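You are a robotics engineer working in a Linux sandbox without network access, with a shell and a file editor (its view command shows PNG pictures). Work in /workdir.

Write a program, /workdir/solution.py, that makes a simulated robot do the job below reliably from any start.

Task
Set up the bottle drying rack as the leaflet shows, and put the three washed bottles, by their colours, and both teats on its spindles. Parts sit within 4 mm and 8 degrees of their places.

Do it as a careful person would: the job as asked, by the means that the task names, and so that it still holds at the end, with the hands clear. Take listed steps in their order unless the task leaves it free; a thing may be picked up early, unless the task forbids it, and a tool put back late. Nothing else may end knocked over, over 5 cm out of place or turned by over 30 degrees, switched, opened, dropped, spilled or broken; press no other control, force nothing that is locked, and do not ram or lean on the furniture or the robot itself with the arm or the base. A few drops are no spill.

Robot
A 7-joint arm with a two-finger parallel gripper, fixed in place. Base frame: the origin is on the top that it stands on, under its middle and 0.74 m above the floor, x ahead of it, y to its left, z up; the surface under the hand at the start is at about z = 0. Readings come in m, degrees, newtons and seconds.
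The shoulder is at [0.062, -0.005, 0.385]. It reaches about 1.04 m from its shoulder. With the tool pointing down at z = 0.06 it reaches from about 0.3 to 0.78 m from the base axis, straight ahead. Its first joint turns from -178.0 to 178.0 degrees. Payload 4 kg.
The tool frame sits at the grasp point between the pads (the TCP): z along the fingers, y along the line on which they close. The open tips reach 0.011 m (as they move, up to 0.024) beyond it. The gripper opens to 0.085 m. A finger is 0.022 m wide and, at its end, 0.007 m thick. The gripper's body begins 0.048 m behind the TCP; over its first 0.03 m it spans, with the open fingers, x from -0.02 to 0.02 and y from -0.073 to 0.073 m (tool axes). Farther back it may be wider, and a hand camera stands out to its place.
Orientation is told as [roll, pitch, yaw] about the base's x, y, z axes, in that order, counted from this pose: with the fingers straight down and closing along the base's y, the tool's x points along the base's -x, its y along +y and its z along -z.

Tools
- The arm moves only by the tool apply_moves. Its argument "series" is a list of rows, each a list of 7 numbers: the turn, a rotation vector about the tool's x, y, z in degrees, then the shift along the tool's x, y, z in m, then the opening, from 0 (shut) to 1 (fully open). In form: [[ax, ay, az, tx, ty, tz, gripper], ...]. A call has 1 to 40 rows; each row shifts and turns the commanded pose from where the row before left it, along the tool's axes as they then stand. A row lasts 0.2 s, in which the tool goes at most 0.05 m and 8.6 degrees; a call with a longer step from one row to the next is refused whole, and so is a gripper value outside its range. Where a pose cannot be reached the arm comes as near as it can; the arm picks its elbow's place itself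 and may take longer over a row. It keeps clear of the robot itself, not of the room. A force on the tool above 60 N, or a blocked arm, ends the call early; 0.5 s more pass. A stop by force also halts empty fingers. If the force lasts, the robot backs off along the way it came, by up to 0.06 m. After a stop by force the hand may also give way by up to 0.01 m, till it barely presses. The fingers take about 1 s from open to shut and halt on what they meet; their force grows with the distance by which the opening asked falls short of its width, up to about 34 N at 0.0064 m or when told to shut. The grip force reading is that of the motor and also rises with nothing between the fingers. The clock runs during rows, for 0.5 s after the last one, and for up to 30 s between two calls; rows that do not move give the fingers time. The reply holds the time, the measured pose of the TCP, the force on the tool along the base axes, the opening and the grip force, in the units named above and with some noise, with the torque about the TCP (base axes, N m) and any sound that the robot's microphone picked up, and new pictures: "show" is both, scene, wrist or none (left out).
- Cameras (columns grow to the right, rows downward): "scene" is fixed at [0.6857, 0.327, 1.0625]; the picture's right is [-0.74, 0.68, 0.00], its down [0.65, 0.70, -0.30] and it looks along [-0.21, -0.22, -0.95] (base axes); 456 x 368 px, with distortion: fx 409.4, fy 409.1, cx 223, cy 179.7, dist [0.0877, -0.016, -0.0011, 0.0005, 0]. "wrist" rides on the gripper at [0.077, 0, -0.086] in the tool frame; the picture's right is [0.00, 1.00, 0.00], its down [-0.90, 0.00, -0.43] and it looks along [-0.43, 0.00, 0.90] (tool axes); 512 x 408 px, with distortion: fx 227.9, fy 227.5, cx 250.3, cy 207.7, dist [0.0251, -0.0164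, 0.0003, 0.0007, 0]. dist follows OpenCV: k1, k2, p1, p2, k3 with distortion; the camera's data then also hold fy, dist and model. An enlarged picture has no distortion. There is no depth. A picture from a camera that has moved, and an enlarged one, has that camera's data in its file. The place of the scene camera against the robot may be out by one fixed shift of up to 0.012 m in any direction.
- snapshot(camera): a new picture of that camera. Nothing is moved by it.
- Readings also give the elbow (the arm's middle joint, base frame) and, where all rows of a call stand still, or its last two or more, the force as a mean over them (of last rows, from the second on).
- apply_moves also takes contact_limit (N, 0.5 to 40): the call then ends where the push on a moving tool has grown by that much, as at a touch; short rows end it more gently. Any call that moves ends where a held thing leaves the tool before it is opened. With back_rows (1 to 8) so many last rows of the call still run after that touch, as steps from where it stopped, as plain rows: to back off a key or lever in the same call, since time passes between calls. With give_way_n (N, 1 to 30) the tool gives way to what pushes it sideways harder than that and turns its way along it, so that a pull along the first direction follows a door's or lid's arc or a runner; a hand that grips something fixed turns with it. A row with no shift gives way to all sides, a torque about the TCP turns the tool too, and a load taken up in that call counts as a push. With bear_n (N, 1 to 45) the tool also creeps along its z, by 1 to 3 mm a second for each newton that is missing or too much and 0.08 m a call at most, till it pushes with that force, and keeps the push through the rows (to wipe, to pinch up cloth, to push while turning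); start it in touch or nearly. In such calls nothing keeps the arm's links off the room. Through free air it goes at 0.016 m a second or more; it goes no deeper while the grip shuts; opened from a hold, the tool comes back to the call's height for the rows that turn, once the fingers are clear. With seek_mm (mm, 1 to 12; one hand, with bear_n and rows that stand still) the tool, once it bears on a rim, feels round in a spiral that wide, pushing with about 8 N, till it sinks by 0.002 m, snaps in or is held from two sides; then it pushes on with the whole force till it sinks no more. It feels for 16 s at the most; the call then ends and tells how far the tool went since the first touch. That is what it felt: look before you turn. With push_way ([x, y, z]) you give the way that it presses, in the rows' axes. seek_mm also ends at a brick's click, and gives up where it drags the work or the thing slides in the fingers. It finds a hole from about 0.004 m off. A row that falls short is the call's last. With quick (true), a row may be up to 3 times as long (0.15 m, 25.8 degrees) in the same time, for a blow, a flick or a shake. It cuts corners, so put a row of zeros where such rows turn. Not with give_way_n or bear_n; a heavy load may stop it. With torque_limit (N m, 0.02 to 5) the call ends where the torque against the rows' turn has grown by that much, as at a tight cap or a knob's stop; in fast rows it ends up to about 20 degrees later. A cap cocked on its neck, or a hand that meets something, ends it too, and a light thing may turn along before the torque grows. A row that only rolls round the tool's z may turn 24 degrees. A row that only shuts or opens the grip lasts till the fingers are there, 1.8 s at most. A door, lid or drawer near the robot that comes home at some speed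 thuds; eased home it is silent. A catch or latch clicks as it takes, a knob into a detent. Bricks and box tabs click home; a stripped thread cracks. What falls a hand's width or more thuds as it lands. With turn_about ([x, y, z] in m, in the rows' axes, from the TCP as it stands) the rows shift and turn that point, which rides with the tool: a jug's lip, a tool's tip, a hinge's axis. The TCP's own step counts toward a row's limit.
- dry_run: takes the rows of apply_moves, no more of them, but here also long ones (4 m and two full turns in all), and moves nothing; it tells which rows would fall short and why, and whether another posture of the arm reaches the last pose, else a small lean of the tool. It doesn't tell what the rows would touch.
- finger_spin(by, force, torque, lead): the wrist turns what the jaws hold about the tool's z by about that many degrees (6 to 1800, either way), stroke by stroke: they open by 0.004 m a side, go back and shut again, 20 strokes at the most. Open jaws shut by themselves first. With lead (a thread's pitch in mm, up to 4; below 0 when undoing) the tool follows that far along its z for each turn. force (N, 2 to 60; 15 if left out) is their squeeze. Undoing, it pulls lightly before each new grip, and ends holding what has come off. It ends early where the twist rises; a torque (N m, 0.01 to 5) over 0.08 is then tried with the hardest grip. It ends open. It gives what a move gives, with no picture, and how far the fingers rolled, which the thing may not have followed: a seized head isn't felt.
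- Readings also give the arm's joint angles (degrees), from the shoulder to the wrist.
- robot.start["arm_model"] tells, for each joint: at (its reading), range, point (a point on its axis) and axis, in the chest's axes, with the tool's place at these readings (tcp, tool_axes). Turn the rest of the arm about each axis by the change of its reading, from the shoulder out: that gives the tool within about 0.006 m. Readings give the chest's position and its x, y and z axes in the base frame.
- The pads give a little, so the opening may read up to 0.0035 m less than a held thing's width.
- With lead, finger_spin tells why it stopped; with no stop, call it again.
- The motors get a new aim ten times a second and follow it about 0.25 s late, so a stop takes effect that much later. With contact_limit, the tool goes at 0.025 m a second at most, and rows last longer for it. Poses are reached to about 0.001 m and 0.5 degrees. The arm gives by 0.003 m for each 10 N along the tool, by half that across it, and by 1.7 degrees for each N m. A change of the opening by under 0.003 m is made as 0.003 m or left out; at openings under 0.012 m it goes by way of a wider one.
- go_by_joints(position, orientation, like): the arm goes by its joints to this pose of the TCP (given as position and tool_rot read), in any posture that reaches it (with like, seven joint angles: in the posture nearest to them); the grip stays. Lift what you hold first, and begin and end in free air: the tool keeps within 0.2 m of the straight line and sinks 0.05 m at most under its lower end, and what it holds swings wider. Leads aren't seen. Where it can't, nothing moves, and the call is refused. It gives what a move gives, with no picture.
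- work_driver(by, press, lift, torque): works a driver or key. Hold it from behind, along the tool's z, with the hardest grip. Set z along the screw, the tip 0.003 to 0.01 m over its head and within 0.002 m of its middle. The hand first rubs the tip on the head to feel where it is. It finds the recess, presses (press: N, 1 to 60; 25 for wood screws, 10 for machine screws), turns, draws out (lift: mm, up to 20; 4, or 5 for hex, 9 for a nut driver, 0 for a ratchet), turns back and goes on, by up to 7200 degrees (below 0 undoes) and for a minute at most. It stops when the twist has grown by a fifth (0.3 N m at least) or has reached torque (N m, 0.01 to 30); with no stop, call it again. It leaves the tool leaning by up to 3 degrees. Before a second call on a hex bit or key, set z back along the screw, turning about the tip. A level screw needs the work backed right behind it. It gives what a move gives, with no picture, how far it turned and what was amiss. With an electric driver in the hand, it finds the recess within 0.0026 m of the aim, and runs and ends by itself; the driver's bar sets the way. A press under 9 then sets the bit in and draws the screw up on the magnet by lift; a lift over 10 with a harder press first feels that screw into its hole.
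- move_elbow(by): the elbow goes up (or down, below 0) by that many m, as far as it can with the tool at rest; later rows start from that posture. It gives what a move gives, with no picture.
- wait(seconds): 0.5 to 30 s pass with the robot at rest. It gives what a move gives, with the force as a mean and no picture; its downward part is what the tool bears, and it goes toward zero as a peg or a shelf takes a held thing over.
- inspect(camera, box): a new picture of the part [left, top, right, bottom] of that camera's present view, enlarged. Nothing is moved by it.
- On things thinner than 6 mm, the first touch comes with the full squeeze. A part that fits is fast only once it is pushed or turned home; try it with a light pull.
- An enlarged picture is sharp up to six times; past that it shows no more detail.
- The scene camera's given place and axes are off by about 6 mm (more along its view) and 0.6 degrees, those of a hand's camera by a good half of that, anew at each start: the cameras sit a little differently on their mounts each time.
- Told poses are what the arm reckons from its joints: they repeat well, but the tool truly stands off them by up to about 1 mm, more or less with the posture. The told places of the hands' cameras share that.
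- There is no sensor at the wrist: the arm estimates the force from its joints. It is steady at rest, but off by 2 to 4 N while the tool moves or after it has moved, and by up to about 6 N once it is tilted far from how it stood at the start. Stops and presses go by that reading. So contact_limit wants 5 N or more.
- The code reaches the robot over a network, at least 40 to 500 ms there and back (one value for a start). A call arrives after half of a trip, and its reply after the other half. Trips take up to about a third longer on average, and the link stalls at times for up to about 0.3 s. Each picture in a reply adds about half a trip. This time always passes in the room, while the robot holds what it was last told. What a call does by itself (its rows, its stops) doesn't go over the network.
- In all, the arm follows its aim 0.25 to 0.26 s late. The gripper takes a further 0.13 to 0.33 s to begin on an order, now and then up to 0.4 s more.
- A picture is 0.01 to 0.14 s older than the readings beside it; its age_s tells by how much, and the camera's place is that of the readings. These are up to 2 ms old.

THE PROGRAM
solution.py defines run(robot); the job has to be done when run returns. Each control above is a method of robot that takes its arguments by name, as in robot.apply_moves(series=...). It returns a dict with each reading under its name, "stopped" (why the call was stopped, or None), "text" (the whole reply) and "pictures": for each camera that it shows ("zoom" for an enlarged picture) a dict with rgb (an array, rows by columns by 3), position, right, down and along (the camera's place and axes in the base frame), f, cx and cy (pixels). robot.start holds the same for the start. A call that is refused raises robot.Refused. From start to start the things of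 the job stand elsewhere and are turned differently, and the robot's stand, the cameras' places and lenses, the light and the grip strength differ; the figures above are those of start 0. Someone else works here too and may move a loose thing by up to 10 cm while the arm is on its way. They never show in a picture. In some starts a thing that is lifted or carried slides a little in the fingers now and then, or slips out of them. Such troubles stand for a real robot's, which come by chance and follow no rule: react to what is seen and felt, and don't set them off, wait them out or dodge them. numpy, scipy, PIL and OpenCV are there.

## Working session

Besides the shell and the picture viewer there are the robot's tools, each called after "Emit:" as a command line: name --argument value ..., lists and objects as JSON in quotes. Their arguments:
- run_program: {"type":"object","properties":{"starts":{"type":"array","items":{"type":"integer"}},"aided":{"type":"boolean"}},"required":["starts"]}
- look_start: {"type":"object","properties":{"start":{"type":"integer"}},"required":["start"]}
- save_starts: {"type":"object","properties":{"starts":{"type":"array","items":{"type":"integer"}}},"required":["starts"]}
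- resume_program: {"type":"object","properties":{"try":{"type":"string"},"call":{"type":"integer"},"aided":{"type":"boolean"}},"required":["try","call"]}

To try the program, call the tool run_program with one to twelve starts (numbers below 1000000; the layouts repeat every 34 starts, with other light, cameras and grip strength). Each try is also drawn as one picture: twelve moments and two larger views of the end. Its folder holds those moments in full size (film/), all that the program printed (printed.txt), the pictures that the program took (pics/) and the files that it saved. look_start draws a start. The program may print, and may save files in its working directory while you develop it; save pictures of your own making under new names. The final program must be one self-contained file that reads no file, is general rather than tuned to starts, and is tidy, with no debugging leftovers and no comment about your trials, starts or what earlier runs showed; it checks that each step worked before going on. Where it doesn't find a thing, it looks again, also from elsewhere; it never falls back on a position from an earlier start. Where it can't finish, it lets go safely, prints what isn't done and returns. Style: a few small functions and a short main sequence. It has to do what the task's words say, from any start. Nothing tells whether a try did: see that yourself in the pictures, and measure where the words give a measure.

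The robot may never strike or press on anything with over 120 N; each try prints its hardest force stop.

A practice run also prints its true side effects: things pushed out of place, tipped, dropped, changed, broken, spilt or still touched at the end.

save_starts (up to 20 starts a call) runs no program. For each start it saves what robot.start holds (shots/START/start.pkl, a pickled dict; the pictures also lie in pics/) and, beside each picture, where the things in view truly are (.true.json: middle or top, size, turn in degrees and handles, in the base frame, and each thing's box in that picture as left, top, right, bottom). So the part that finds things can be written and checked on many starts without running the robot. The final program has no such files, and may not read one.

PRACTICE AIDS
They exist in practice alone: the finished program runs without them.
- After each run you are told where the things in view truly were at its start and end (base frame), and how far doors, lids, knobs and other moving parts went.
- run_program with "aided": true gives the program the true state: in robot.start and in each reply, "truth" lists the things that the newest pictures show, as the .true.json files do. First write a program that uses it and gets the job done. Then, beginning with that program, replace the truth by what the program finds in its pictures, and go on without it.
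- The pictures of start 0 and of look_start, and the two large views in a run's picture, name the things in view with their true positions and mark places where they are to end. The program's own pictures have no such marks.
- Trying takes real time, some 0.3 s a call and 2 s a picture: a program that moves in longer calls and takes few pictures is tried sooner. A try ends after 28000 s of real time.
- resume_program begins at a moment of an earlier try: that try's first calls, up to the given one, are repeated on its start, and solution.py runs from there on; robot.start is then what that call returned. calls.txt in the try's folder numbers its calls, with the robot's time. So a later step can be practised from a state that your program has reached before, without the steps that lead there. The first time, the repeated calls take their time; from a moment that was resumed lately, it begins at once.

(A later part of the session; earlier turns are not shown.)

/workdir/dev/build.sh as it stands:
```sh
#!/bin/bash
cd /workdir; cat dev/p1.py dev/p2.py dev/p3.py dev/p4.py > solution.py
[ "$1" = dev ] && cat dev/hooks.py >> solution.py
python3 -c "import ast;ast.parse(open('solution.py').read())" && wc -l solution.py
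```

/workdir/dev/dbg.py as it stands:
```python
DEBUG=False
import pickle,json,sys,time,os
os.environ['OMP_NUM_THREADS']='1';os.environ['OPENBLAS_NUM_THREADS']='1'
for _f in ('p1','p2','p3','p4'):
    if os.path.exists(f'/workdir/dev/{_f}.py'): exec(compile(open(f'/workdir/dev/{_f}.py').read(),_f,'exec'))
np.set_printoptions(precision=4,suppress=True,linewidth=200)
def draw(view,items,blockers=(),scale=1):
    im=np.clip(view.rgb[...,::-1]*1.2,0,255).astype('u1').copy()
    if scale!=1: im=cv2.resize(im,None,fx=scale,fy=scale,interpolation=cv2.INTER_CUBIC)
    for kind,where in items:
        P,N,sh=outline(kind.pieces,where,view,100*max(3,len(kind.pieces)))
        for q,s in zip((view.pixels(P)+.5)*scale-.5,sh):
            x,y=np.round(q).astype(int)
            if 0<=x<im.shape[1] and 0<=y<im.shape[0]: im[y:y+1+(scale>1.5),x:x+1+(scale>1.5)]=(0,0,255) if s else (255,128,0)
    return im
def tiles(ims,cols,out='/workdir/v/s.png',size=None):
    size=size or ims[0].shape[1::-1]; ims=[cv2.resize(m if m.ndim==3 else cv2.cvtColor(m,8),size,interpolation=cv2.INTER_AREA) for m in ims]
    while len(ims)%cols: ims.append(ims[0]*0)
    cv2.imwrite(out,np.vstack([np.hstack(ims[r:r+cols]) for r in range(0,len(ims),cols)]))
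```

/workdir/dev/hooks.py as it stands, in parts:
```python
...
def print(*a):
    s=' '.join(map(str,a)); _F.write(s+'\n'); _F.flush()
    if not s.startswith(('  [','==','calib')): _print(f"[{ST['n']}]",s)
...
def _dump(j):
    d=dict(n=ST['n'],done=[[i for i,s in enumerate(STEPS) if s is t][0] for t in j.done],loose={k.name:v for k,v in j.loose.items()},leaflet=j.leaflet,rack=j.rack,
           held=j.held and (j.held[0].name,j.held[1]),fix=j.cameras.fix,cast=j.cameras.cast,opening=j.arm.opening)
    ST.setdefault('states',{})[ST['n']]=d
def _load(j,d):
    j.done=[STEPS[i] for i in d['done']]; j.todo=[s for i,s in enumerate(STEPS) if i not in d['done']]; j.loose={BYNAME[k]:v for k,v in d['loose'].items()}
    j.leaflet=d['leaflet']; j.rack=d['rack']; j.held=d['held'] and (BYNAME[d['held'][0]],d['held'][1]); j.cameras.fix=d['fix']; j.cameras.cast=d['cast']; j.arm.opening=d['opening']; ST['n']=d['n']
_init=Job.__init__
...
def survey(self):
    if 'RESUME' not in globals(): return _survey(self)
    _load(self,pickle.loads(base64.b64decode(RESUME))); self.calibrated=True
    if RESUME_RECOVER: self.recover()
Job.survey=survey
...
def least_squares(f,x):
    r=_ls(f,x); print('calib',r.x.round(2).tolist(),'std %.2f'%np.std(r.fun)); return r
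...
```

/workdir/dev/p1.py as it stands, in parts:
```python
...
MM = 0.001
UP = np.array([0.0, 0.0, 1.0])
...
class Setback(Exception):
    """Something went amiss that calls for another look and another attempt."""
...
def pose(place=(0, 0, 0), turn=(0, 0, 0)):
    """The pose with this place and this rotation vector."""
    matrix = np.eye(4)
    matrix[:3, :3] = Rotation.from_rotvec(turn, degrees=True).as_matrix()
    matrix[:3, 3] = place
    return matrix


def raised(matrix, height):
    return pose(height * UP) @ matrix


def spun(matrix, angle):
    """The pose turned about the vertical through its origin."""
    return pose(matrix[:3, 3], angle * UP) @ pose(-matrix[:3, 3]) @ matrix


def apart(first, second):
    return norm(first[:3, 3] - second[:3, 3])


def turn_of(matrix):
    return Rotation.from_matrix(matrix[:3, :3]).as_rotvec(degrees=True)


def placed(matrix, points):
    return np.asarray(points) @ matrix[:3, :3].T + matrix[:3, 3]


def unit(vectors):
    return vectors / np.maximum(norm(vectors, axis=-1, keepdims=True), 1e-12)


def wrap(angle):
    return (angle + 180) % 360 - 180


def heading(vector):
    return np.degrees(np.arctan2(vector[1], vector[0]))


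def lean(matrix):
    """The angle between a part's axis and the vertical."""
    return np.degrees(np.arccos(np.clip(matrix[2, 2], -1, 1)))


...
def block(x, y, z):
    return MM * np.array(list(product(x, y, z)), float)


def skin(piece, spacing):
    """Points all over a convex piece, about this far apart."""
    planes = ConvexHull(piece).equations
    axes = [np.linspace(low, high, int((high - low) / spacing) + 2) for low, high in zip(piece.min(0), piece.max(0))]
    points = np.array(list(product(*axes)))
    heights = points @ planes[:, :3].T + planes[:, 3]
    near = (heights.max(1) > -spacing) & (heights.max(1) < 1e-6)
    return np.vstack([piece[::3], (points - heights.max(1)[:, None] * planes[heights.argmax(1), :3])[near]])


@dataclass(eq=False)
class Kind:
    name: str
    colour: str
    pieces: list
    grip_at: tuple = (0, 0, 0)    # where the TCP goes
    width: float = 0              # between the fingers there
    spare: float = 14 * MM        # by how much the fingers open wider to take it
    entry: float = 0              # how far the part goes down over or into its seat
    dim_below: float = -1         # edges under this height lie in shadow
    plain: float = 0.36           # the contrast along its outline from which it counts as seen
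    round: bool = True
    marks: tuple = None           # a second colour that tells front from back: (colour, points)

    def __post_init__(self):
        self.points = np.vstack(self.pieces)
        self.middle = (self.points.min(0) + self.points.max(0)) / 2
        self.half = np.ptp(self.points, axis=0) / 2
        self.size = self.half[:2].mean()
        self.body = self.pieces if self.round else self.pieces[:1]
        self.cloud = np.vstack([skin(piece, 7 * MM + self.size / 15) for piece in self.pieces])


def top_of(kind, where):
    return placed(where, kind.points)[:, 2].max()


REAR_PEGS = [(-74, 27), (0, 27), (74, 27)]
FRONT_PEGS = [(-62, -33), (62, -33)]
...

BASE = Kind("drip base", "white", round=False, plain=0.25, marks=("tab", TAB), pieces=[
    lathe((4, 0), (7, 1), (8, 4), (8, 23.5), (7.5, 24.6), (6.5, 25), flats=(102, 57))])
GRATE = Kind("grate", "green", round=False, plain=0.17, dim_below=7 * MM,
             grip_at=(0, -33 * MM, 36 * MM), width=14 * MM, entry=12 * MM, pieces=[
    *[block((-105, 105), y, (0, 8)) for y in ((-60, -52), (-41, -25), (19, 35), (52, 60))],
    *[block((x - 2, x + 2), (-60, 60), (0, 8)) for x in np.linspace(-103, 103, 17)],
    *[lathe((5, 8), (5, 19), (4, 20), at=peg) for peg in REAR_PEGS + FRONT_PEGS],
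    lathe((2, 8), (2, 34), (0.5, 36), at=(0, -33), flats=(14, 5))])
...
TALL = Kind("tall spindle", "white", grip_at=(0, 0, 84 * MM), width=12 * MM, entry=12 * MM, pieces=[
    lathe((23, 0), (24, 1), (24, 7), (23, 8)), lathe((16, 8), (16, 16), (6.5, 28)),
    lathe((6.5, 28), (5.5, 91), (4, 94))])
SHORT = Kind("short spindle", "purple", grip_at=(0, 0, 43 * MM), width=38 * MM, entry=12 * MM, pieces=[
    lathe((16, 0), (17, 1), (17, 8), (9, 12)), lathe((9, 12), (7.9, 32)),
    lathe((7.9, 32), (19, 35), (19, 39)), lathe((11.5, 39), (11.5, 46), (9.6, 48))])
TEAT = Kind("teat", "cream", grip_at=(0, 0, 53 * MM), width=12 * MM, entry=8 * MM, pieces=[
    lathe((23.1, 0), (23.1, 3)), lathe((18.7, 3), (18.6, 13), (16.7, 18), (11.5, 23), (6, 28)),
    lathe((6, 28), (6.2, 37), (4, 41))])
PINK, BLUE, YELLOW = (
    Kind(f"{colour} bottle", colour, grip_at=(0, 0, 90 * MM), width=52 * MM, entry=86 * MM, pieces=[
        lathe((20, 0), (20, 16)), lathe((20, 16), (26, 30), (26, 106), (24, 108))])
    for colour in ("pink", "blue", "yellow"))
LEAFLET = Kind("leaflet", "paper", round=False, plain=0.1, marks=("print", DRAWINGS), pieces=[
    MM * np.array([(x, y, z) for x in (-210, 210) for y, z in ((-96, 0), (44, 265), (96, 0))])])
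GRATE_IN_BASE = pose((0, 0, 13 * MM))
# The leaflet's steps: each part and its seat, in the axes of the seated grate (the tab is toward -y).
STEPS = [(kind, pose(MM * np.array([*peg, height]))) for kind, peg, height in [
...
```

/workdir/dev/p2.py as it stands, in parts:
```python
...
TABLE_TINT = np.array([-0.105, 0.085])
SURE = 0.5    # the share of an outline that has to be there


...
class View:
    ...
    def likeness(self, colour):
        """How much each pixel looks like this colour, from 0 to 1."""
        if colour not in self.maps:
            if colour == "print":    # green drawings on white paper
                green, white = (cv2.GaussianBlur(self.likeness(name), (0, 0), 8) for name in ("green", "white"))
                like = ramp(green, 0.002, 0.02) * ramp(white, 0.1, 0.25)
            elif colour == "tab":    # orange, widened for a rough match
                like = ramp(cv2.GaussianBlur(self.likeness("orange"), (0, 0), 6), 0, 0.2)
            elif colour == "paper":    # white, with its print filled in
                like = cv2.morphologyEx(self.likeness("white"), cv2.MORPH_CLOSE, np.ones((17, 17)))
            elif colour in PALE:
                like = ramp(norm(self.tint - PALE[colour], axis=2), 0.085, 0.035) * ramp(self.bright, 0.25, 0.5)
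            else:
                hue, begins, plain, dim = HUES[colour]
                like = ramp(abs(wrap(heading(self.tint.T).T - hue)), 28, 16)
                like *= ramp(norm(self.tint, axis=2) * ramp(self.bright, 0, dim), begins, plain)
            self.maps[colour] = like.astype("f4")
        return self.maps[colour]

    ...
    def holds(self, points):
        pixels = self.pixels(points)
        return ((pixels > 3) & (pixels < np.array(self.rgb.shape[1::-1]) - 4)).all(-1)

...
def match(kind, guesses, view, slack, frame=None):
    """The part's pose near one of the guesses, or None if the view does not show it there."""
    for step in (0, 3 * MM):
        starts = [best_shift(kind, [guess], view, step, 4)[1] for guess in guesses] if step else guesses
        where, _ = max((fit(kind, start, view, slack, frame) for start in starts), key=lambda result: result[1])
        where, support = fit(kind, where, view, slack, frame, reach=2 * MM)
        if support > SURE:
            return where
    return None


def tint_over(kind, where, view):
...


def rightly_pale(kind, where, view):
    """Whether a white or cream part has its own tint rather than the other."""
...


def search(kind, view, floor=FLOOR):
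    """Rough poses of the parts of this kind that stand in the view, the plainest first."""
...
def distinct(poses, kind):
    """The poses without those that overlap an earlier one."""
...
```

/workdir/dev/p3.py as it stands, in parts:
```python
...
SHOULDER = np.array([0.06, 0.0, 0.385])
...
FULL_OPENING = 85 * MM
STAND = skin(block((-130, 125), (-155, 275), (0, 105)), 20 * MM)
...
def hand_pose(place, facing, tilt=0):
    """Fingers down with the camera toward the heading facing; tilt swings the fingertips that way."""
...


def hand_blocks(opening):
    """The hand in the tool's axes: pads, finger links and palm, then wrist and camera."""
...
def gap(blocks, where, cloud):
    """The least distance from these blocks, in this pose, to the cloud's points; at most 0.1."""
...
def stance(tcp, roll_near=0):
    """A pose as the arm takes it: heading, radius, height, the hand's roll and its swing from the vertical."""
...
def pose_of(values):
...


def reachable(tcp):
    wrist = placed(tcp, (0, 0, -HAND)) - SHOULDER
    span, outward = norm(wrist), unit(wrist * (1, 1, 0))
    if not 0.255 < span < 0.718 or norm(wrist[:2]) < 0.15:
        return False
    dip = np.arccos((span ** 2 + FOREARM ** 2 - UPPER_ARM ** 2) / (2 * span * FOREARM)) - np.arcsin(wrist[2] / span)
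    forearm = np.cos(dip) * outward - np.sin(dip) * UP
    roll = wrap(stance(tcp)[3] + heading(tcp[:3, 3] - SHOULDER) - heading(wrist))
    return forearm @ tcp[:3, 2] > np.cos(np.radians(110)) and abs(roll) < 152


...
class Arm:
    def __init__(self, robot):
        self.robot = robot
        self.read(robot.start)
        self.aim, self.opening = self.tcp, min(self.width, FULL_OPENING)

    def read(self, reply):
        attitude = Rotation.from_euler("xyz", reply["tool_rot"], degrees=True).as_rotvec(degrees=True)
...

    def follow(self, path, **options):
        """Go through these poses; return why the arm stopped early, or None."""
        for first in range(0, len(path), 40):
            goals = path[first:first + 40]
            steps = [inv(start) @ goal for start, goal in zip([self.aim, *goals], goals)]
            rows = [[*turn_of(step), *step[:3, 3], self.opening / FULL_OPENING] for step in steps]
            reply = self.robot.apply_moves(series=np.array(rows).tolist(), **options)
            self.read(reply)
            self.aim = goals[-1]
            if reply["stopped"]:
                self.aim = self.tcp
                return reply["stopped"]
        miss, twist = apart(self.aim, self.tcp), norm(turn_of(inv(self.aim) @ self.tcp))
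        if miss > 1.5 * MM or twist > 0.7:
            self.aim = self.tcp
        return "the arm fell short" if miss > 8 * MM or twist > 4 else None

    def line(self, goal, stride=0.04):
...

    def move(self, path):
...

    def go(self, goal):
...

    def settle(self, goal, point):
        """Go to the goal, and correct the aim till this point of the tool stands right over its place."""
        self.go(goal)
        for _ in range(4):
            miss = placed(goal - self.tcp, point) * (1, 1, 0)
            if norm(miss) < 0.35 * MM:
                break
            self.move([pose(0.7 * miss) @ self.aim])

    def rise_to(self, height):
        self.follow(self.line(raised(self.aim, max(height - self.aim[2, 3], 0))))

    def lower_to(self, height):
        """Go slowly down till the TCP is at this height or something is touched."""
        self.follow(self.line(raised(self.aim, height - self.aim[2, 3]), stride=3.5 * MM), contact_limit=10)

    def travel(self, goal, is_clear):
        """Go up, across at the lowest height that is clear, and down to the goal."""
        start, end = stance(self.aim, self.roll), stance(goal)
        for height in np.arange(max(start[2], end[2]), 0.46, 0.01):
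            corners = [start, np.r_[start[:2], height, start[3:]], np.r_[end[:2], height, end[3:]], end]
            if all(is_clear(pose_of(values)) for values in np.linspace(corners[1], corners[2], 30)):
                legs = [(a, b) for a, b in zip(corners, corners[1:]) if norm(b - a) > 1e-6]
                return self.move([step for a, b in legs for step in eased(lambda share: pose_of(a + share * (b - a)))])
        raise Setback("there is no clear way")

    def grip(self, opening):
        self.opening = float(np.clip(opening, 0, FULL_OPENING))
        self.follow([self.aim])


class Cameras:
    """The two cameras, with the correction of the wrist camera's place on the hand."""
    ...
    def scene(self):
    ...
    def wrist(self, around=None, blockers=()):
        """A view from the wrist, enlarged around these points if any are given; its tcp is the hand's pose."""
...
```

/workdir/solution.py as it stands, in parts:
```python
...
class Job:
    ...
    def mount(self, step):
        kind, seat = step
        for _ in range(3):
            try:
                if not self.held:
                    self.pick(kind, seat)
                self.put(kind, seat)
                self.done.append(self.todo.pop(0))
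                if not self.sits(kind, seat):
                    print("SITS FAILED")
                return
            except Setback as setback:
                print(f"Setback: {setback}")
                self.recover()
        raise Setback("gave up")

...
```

View /workdir/v/s.png

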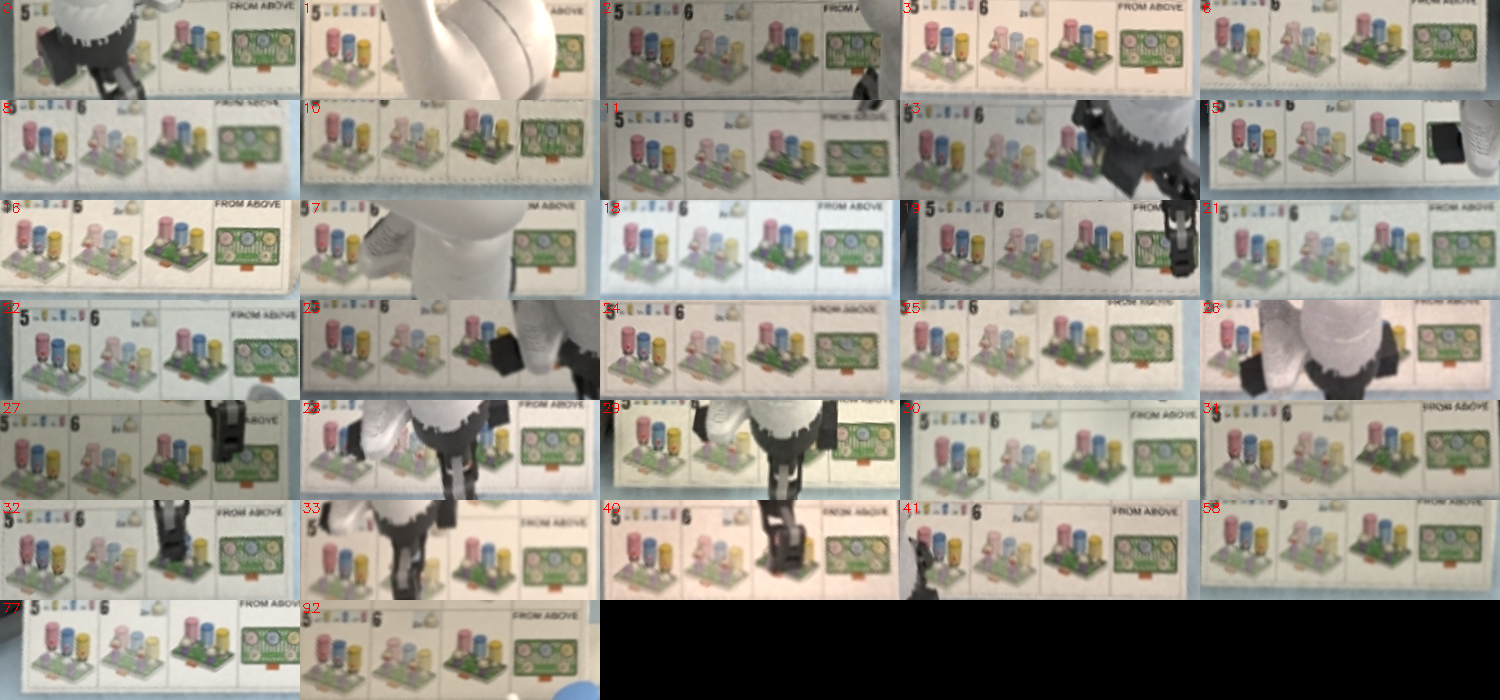

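```bash
cd /workdir; cat > dev/ed.py <<'E'
def sub(f,a,b):
    f='/workdir/dev/'+f+'.py'; s=open(f).read(); assert s.count(a)==1,(f,s.count(a),a); open(f,'w').write(s.replace(a,b))
def between(f,a,b,new):
    f='/workdir/dev/'+f+'.py'; s=open(f).read(); i=s.index(a); j=s.index(b,i) if b else len(s); open(f,'w').write(s[:i]+new+s[j:])
E
python3 - <<'E'
exec(open('/workdir/dev/ed.py').read())
between('p1','def skin(','@dataclass','''def skin(piece, spacing):
    """Points all over a convex piece, about this far apart, the outermost among them."""
    count = int(np.ptp(piece, axis=0).max() / spacing) + 2
    weights = np.array([(a, b, count - a - b) for a in range(count + 1) for b in range(count + 1 - a)]) / count
    points = (weights @ piece[ConvexHull(piece).simplices]).reshape(-1, 3)
    outward = abs((points - piece.min(0)) / np.ptp(piece, axis=0) - 0.5).sum(1)
    points = points[np.argsort(-outward)]
    return points[np.unique(np.round(points / spacing), axis=0, return_index=True)[1]]


''')
sub('p1','''    entry: float = 0   ''','''    soft: bool = False            # whether the grip squashes it
    entry: float = 0   ''')
sub('p1','''    round: bool = True
''','''    sure: float = 0.5             # the share of its outline that a close view has to show
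    round: bool = True
''')
sub('p1','width=12 * MM, entry=8 * MM, pieces','width=12 * MM, soft=True, entry=8 * MM, pieces')
sub('p1','width=52 * MM, entry=86 * MM, pieces','width=52 * MM, entry=86 * MM, sure=0.33, pieces')
sub('p1','Kind("drip base", "white"','Kind("drip base", "rack"')
sub('p2','SURE = 0.5    # the share of an outline that has to be there\n','')
sub('p2','support > SURE','support > kind.sure')
sub('p2','''            elif colour == "paper":''','''            elif colour == "rack":    # the white base, with or without the grate
                like = np.maximum(self.likeness("white"), self.likeness("green"))
            elif colour == "paper":''')
sub('p3','''    roll = wrap(stance(tcp)[3] + heading(tcp[:3, 3] - SHOULDER) - heading(wrist))
    return forearm @ tcp[:3, 2] > np.cos(np.radians(110)) and abs(roll) < 152
''','''    return forearm @ tcp[:3, 2] > np.cos(np.radians(110))
''')
sub('p3','''        start, end = stance(self.aim, self.roll), stance(goal)
''','''        start, end = stance(self.aim, self.roll), stance(goal, self.roll / 10)
''')
between('p3','        for _ in range(4):\n            miss','    def rise_to','''        for _ in range(3):
            miss = placed(goal - self.tcp, point) * (1, 1, 0)
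            if norm(miss) < 0.5 * MM:
                break
            self.move([pose(miss / 2) @ self.aim])

''')
sub('p3','''        self.follow(self.line(raised(self.aim, max(height - self.aim[2, 3], 0))))
''','''        if height > self.aim[2, 3]:
            self.follow(self.line(raised(self.aim, height - self.aim[2, 3])))
''')
E
cat > dev/p4.py <<'E'


# ---------------------------------------------------------------- the job

# How far a guess may be off, along and about the axes.
STANDING = (5 * MM, 5 * MM, 2 * MM, 0.1, 0.1, 2)
LYING_FLAT = (4 * MM, 4 * MM, 0.5 * MM, 0.1, 0.1, 2)
IN_HAND = (3 * MM, 1 * MM, 3 * MM, 0.2, 1, 0.3)
SEATED = (1.5 * MM, 1.5 * MM, 1 * MM, 1, 1, 1)
FREE = (5 * MM, 5 * MM, 5 * MM, 2, 2, 2)

TILTS = (0, 10, -10, 18, -18, 26, 34, 42)
NUDGES = [pose(turn=angle * UP)[:3, 0] * size * MM    # where to try a seat, around its measured place
          for size, angles in ((0, (0, 0, 0)), (1, (0, 180, 60, 240, 120, 300)), (2, (45, 225, 135, 315)))
          for angle in angles]
OVER_PARTS, OVER_LEAFLET = 0.15, 0.31    # heights that clear these wherever they stand


class Job:
    def __init__(self, robot):
        self.arm = Arm(robot)
        self.cameras = Cameras(robot, self.arm)
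        self.todo, self.done = list(STEPS), []
        self.loose = {kind: [] for kind, _ in STEPS}
        self.leaflet = None
        self.rack = None      # the pose of the seated grate, or the one that it will have
        self.held = None      # the part in the fingers and its pose in the tool's axes
        self.source = None    # the pose of the hand where it took that part
        self.calibrated = False

    # ---- what stands where

    def base(self):
        return self.rack @ inv(GRATE_IN_BASE)

    def things(self, but=None):
        """Everything known on the table as (kind, pose), except what stands at the pose but."""
        things = [(kind, where) for kind, poses in self.loose.items() for where in poses]
        things += [(kind, self.rack @ seat) for kind, seat in self.done]
        things += [(BASE, self.base())] if self.rack is not None else []
        things += [(LEAFLET, raised(self.leaflet, 0.015))] if self.leaflet is not None else []
        return [(kind, where) for kind, where in things if but is None or apart(where, but) > 5 * MM]

    def cloud(self, but=None):
        return np.vstack([STAND, *[placed(where, kind.cloud) for kind, where in self.things(but)]])

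    def in_the_open(self, where):
        """Whether a loose part can stand there: within reach, and neither in the leaflet nor in the rack."""
        def inside(frame, *half):
            return frame is not None and (abs(placed(inv(frame), where[:3, 3])[:2]) < half).all()

        return (0.15 < norm(where[:2, 3] - SHOULDER[:2]) < 0.95
                and not inside(self.leaflet, 0.23, 0.2) and not inside(self.rack, 0.125, 0.08))

    def note(self, view):
        """Bring the list of loose parts up to date with this view."""
        for kind, known in self.loose.items():
            left = sum(kind is other for other, _ in self.todo) - (self.held is not None and self.held[0] is kind)
            seen = [where for where in search(kind, view) if self.in_the_open(where)] if left else []
            known = sorted(known, key=lambda where: view.holds(where[:3, 3]))
            self.loose[kind] = distinct(seen + known, kind)[:left]

    def note_base(self, view):
        """Take the base's place from this view; tell whether it shows the base."""
        found = search(BASE, view, floor=0)
        if found:
            self.rack = found[0] @ GRATE_IN_BASE
        return bool(found)

    def look_around(self, satisfied):
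        """Look with both cameras, and again with the arm elsewhere, till a view satisfies."""
        view = self.cameras.scene()
        middle = heading(view.eye - view.camera[:3, 2] * view.eye[2] / view.camera[2, 2] - SHOULDER)
        for turn in (None, -40, 40, 0, -75, 75):
            if turn is not None:
                self.travel(pose_of([middle + turn, 0.5, 0.36, 0, 0, -15]))
            for view in [view] if turn is None else [self.cameras.scene(), self.cameras.wrist()]:
                if satisfied(view):
                    return True
        return False

    # ---- moving

    def travel(self, goal):
        cloud, hand = self.cloud(), hand_blocks(max(self.arm.opening, self.arm.width))
        load = [(hand, np.eye(4))]
        if self.held:
            kind, hold = self.held
            load.append(([block(*np.c_[kind.middle - kind.half, kind.middle + kind.half] / MM)], hold))
        least = OVER_LEAFLET if self.leaflet is None else OVER_PARTS
        if norm((goal - self.arm.aim)[:2, 3]) < 0.02 and norm(turn_of(inv(goal) @ self.arm.aim)) < 5:
            return self.arm.go(goal)

        def is_clear(tcp):
            return all(placed(tcp @ part, blocks)[..., 2].min() > least and gap(blocks, tcp @ part, cloud) > 18 * MM
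                       for blocks, part in load)

        self.arm.travel(goal, is_clear)

    def lookout(self, where, roll, height=0.33, aside=0.0):
        """A pose from which the wrist camera looks down on this place."""
        facing = heading(where[:3, 3] - SHOULDER) + roll
        return hand_pose(where[:3, 3] + height * UP, facing) @ pose((0.2 * height - 0.077, aside, 0.086))

    def best_turn(self, kind, where, hold):
        """The roomiest pose of the hand that holds the part so at this place, with its rating."""
        cloud, hand = self.cloud(but=where), hand_blocks(kind.width + kind.spare)
        cloud = cloud[norm(cloud[:, :2] - where[:2, 3], axis=1) < 0.3]
        options = [(-np.inf, None)]
        for angle in range(0, 360, 15) if kind.round else [0]:
            tcp = spun(where, angle) @ inv(hold)
            if reachable(tcp) and reachable(raised(tcp, OVER_PARTS + 0.01 - where[2, 3])):
                room = -0.012 * np.exp(-gap(hand, tcp, cloud) / (4 * MM))
                sight = gap([block((30, 80), (-20, 20), (-90, -20))], tcp, cloud)
                twist = abs(stance(tcp)[3])
                options.append((room + 0.1 * min(sight, 0.05) - 1e-5 * twist - 2e-4 * max(twist - 135, 0), tcp))
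        return max(options, key=lambda option: option[0])

    def plan_hold(self, kind, where, seat):
        """The pose of the hand that is best for taking the part here and for setting it on its seat."""
        options = [(-np.inf, None)]
        for tilt, facing in product(TILTS, [0] if kind.round else [0, 180]):
            hold = inv(raised(hand_pose(kind.grip_at, facing, tilt), 0.011 * abs(np.radians(tilt))))
            taking, grasp = self.best_turn(kind, where, hold)
            setting, _ = self.best_turn(kind, self.rack @ seat, hold)
            options.append((taking + setting - 4e-4 * abs(tilt), grasp))
        return max(options, key=lambda option: option[0])[1]

    # ---- measuring

    def look_at(self, kind, where):
        """A close view of a thing, which knows the other things that may hide it."""
        eye = (self.arm.tcp @ self.cameras.mount)[:3, 3]
        farthest = norm(where[:2, 3] - eye[:2]) if kind.round else np.inf
        others = [(other, place) for other, place in self.things() if other.round
                  and norm(place[:2, 3] - where[:2, 3]) > 0.02 and norm(place[:2, 3] - eye[:2]) < farthest]
        if self.held:
            others.append((self.held[0], self.arm.tcp @ self.held[1]))
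        blockers = [placed(place, piece) for other, place in others for piece in other.body]
        return self.cameras.wrist(placed(where, kind.points), blockers)

    def measure_rack(self, kind):
        """Measure the rack's pose by the base or by the grate in it; tell whether it is there."""
        offset = GRATE_IN_BASE if kind is BASE else np.eye(4)
        guess = self.rack @ inv(offset)
        where = match(kind, [guess], self.look_at(kind, guess), LYING_FLAT)
        if where is not None:
            self.rack = raised(where @ offset, GRATE_IN_BASE[2, 3] - (where @ offset)[2, 3])
        return where is not None

    def measure_held(self):
        kind, hold = self.held
        view = self.cameras.wrist(placed(self.arm.tcp @ hold, kind.points))
        squash = np.diag([1, min(self.arm.width / kind.width, 1) if kind.soft else 1, 1, 1])
        where = match(kind, [view.tcp @ squash @ hold], view, IN_HAND, view.tcp @ squash)
        if where is None:
            raise Setback(f"the {kind.name} is not in the fingers as it was")
        self.held = kind, inv(view.tcp @ squash) @ where

    def measure_loose(self, kind, guess):
        view = self.look_at(kind, guess)
        where = match(kind, [guess] if kind.round else [guess, spun(guess, 180)], view, STANDING)
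        return where if where is not None and rightly_pale(kind, where, view) else None

    def sits(self, kind, seat):
        """Whether the wrist camera, from where it is, sees the part on its seat."""
        self.measure_rack(BASE if kind is GRATE else GRATE)
        goal = self.rack @ seat
        where = match(kind, [goal], self.look_at(kind, goal), SEATED)
        return (where is not None and norm(placed(where - goal, kind.middle)) < 4 * MM
                and lean(where) < (6 if kind.round else 2.5))

    # ---- taking stock

    def calibrate(self):
        """See the base from all sides, and correct the wrist camera's place so that the views agree."""
        sightings = []
        for roll, height, aside in ((-135, 0.31, 0.05), (-45, 0.25, -0.04), (45, 0.31, 0.05), (135, 0.25, -0.04)):
            self.travel(self.lookout(self.base(), roll, height, aside))
            wide = self.cameras.wrist()
            self.note_base(wide)
            view = self.look_at(BASE, self.base())
            where = match(BASE, [self.base()], view, FREE)
            if where is None:
                raise Setback("the base is not where it was")
            self.cameras.cast += tint_over(BASE, where, view)
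            if sightings:
                self.note(wide)
            sightings.append((view.camera @ inv(self.cameras.fix), inv(view.camera) @ where))
        corners = block((-110, 110), (-65, 65), [25])

        def disagreement(x):
            fix, base = pose(x[:3] * MM, x[3:6]), pose((*x[6:8] * MM, 0), x[8] * UP) @ self.base()
            misses = [placed(camera @ fix @ seen, corners) - placed(base, corners) for camera, seen in sightings]
            return np.r_[np.ravel(misses) / MM, x[:6] * (0.1, 0.1, 0.1, 1, 1, 1)]

        result = least_squares(disagreement, np.zeros(9))
        if np.std(result.fun) > 1.2:
            raise Setback("the views of the base disagree")
        self.cameras.fix, self.calibrated = pose(result.x[:3] * MM, result.x[3:6]), True
        self.rack = pose((*result.x[6:8] * MM, 0), result.x[8] * UP) @ self.rack

    def survey(self):
        """Find the leaflet, the base and the loose parts."""
        def fixtures_found(view):
            self.leaflet = next(iter(search(LEAFLET, view)), None) if self.leaflet is None else self.leaflet
            self.note_base(view)
            self.note(view)
            return self.leaflet is not None and self.rack is not None

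        if not self.look_around(fixtures_found) and self.rack is None:
            raise Setback("the drip base is nowhere to be seen")
        self.calibrate()

    def check_rack(self):
        """Find the rack again, and take back every step whose part is not seen on its seat from any side."""
        doubtful = [step for step in self.done if not covered(step, self.done)]
        for roll in (0, 90, -90, 150):
            self.travel(self.lookout(self.base(), roll))
            if not self.measure_rack(BASE):
                if not self.note_base(self.cameras.wrist()):
                    self.look_around(self.note_base)
                raise Setback("the rack is not where it was")
            doubtful = [step for step in doubtful if not self.sits(*step)]
            if not doubtful:
                return
        self.done = [step for step in self.done if step not in doubtful]
        self.todo = [step for step in STEPS if step not in self.done]
        raise Setback(f"the {doubtful[0].kind.name} is not on its seat")

    # ---- the steps

    def approach(self, kind, seat):
        """Find a loose part and stand over it with open fingers; return its pose and the hand's to take it."""
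        for _ in range(6):
            if not self.loose[kind] and not self.look_around(lambda view: self.note(view) or self.loose[kind]):
                break
            guess = self.loose[kind][0]
            grasp = self.plan_hold(kind, guess, seat)
            if grasp is not None:
                self.travel(raised(grasp, OVER_PARTS + 0.025 - grasp[2, 3] + guess[2, 3] + kind.half[2] / 2))
                self.note(self.cameras.wrist())
                guess = min(self.loose[kind], key=lambda where: apart(where, guess))
                where = self.measure_loose(kind, guess)
            self.loose[kind] = [other for other in self.loose[kind] if other is not guess]
            if grasp is not None and where is not None:
                self.loose[kind].insert(0, where)
                if (grasp := self.plan_hold(kind, where, seat)) is not None:
                    self.arm.grip(kind.width + kind.spare)
                    self.travel(raised(grasp, top_of(kind, where) + 0.035 - grasp[2, 3]))
                    return where, grasp
        raise Setback(f"no {kind.name} was found within reach")

    def pick(self, kind, seat):
        guess, grasp = self.approach(kind, seat)
        where = self.measure_loose(kind, guess)
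        if where is None:
            raise Setback(f"the {kind.name} has been moved")
        grasp = where @ inv(guess) @ grasp
        self.arm.go(raised(grasp, self.arm.tcp[2, 3] - grasp[2, 3] - 5 * MM))
        self.arm.lower_to(grasp[2, 3])
        if apart(self.arm.tcp, grasp) > 4 * MM:
            raise Setback(f"the fingers met something on the way to the {kind.name}")
        self.arm.grip(kind.width - 3 * MM if kind.soft else 0)
        if abs(self.arm.width - kind.width) > 5 * MM:
            raise Setback(f"the fingers did not close on the {kind.name}")
        hold = inv(self.arm.tcp) @ where
        hold[1, 3] -= placed(hold, kind.grip_at)[1]
        self.held, self.source = (kind, hold), self.arm.tcp
        del self.loose[kind][0]

    def put(self, kind, seat):
        """Bring the held part over its seat and lower it; where it stops short, lift it and try a little aside."""
        _, goal = self.best_turn(kind, self.rack @ seat, self.held[1])
        if goal is None:
            raise Setback(f"the {kind.name} cannot be brought to its seat as it is held")
        seat = inv(self.rack) @ goal @ self.held[1]
        guide = BASE if kind is GRATE else GRATE
        self.travel(raised(goal, OVER_PARTS - (self.rack @ seat)[2, 3]))
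        for nudge in NUDGES:
            if not self.measure_rack(guide):
                raise Setback("the rack is not where it was")
            goal = self.rack @ seat @ inv(self.held[1])
            aside = 0.035 * self.rack[:3, 1] + 0.025 * unit(goal[:3, 0] * (1, 1, 0)) if kind is GRATE else 0
            self.arm.go(pose(aside) @ raised(goal, kind.entry + 0.022))
            self.measure_rack(guide)
            self.measure_held()
            goal = pose(nudge) @ self.rack @ seat @ inv(self.held[1])
            self.arm.settle(raised(goal, kind.entry + 6 * MM), self.held[1][:3, 3])
            self.arm.lower_to(goal[2, 3] - 3 * MM)
            if self.arm.tcp[2, 3] - goal[2, 3] < 4.5 * MM:
                return self.release()
            self.arm.rise_to(goal[2, 3] + kind.entry + 0.022)
        raise Setback(f"the {kind.name} does not go home")

    def release(self):
        (kind, hold), self.held = self.held, None
        self.arm.grip(kind.width + kind.spare)
        self.arm.rise_to(top_of(kind, self.arm.tcp @ hold) + 0.06)

    def mount(self, step):
        self.pick(*step)
        self.put(*step)
        self.todo.remove(step)
        self.done.append(step)
        if not self.sits(*step):
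            raise Setback(f"the {step.kind.name} may not sit right")

    def recover(self):
        """Get clear with empty fingers; a part that is still held goes back to where it was taken."""
        if self.held and not self.arm.lost and abs(self.arm.width - self.held[0].width) < 5 * MM:
            self.arm.rise_to(self.source[2, 3] + OVER_PARTS)
            self.travel(raised(self.source, 0.03))
            self.arm.lower_to(self.source[2, 3] - 3 * MM)
            self.loose[self.held[0]].insert(0, self.arm.tcp @ self.held[1])
            self.release()
        self.held = None
        self.arm.grip(max(self.arm.opening, self.arm.width + 14 * MM))
        self.arm.rise_to(OVER_PARTS + 0.03)


def run(robot):
    job = Job(robot)
    for attempt in range(15):
        try:
            if attempt:
                job.recover()
            job.check_rack() if job.calibrated else job.survey()
            while job.todo:
                job.mount(job.todo[0])
            job.check_rack()
            return print("The rack is set up, with the bottles and teats on it.")
        except (Setback, robot.Refused) as setback:
            print(f"Setback: {setback}")
    print("Not done:", ", ".join(kind.name for kind, _ in job.todo))
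E
python3 - <<'E'
exec(open('/workdir/dev/ed.py').read())
between('p1',"# The leaflet's steps",None,'''

@dataclass(eq=False)
class Step:
    kind: Kind
    seat: np.ndarray    # in the axes of the seated grate, whose handle and the base's tab are toward -y

    def __iter__(self):
        return iter((self.kind, self.seat))


STEPS = [Step(kind, pose(MM * np.array([*peg, height]))) for kind, peg, height in [
    (GRATE, (0, 0), 0),
    *[(TALL, peg, 8) for peg in REAR_PEGS],
    *[(SHORT, peg, 8) for peg in FRONT_PEGS],
    *[(bottle, peg, 16) for bottle, peg in zip((PINK, BLUE, YELLOW), REAR_PEGS)],
    *[(TEAT, peg, 47.5) for peg in FRONT_PEGS]]]


def covered(step, steps):
    """Whether the part of one of the steps sits over that of this step."""
    return any(norm((other.seat - step.seat)[:2, 3]) < MM < (other.seat - step.seat)[2, 3] for other in steps)
''')
sub('p3','''            if reply["stopped"]:
                self.aim = self.tcp
''','''            if reply["stopped"]:
                self.aim, self.lost = self.tcp, "left the" in reply["stopped"]
''')
sub('p3','''        self.aim, self.opening = self.tcp, min(self.width, FULL_OPENING)
''','''        self.aim, self.opening = self.tcp, min(self.width, FULL_OPENING)
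        self.lost = False    # whether the held part has left the fingers since they last opened or shut
''')
sub('p3','''        self.follow([self.aim])
''','''        self.follow([self.aim])
        self.lost = False
''')
sub('hooks',"_load(self,pickle.loads(base64.b64decode(RESUME))); self.calibrated=True\n    if RESUME_RECOVER: self.recover()","_load(self,pickle.loads(base64.b64decode(RESUME))); self.calibrated=True\n    if RESUME_RECOVER: raise Setback('resumed')")
sub('hooks',"opening=j.arm.opening)","opening=j.arm.opening,source=j.source,lost=j.arm.lost)")
sub('hooks',"ST['n']=d['n']","ST['n']=d['n']; j.source=d['source']; j.arm.lost=d['lost']")
E
grep -rh "left the" runs/013*/dev.txt | head -2; python3 dev/t6.py scene; python3 -c "
exec(open('/workdir/dev/dbg.py').read())
for k in (BASE,GRATE,TALL,SHORT,TEAT,PINK,LEAFLET): print(k.name,len(k.cloud),k.cloud.min(0),k.cloud.max(0))"
```

```text
t=370.7 STOP stopped in row 2: the held thing left the tool; the commanded pose is now the measured one [228.1 205.1  46.4]
Setback: stopped in row 2: the held thing left the tool; the commanded pose is now the measured one
drip base 0.15s miss [] false [] err 0.024
grate 0.10s miss [] false [] err 0.029
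tall spindle 0.05s miss [26, 30] false [0, 0, 0, 1, 1, 1, 1, 3, 3, 3, 4, 4, 5, 6, 6, 7, 8, 8, 10, 10, 12, 14, 15, 16, 17, 18, 19, 19, 20, 20, 21, 22, 25, 26, 26, 27, 27, 28, 29, 29, 29, 31, 32] err 0.027
short spindle 0.03s miss [] false [] err 0.025
teat 0.05s miss [] false [3, 3, 12, 19, 24, 26, 26, 27, 32] err 0.026
pink bottle 0.02s miss [] false [] err 0.037
blue bottle 0.02s miss [11, 12] false [] err 0.027
yellow bottle 0.02s miss [8, 11, 13] false [] err 0.024
leaflet 0.08s miss [17] false [] err 0.034
drip base 474 [-0.11  -0.065  0.   ] [0.11  0.065 0.025]
grate 684 [-0.105 -0.06   0.   ] [0.105 0.06  0.034]
tall spindle 182 [-0.0226 -0.0223  0.    ] [0.0226 0.0226 0.091 ]
short spindle 144 [-0.0186 -0.0186  0.    ] [0.0186 0.0186 0.048 ]
teat 126 [-0.0227 -0.0227  0.    ] [0.0227 0.0227 0.041 ]
pink bottle 364 [-0.0256 -0.0256  0.    ] [0.0256 0.0256 0.108 ]
leaflet 1278 [-0.21  -0.096  0.   ] [0.21  0.096 0.265]
```

```bash
cd /workdir; python3 - <<'E'
exec(open('/workdir/dev/ed.py').read())
sub('p1','''def spun(''','''def at_height(matrix, height):
    return raised(matrix, height - matrix[2, 3])


def spun(''')
sub('p3','self.follow(self.line(raised(self.aim, height - self.aim[2, 3])))','self.follow(self.line(at_height(self.aim, height)))')
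sub('p3','self.line(raised(self.aim, height - self.aim[2, 3]), stride','self.line(at_height(self.aim, height), stride')
sub('p4','raised(grasp, OVER_PARTS + 0.025 - grasp[2, 3] + guess[2, 3] + kind.half[2] / 2)','at_height(grasp, OVER_PARTS + 0.04)')
sub('p4','raised(grasp, top_of(kind, where) + 0.035 - grasp[2, 3])','at_height(grasp, top_of(kind, where) + 0.035)')
sub('p4','raised(grasp, self.arm.tcp[2, 3] - grasp[2, 3] - 5 * MM)','at_height(grasp, self.arm.tcp[2, 3] - 5 * MM)')
sub('p4','raised(where @ offset, GRATE_IN_BASE[2, 3] - (where @ offset)[2, 3])','at_height(where @ offset, GRATE_IN_BASE[2, 3])')
sub('p4','''            self.check_rack() if''' if False else '''            job.check_rack() if job.calibrated else job.survey()
''','''            if job.calibrated:
                job.check_rack()
            else:
                job.survey()
''')
E
bash dev/build.sh dev
```

```text
1029 solution.py
```

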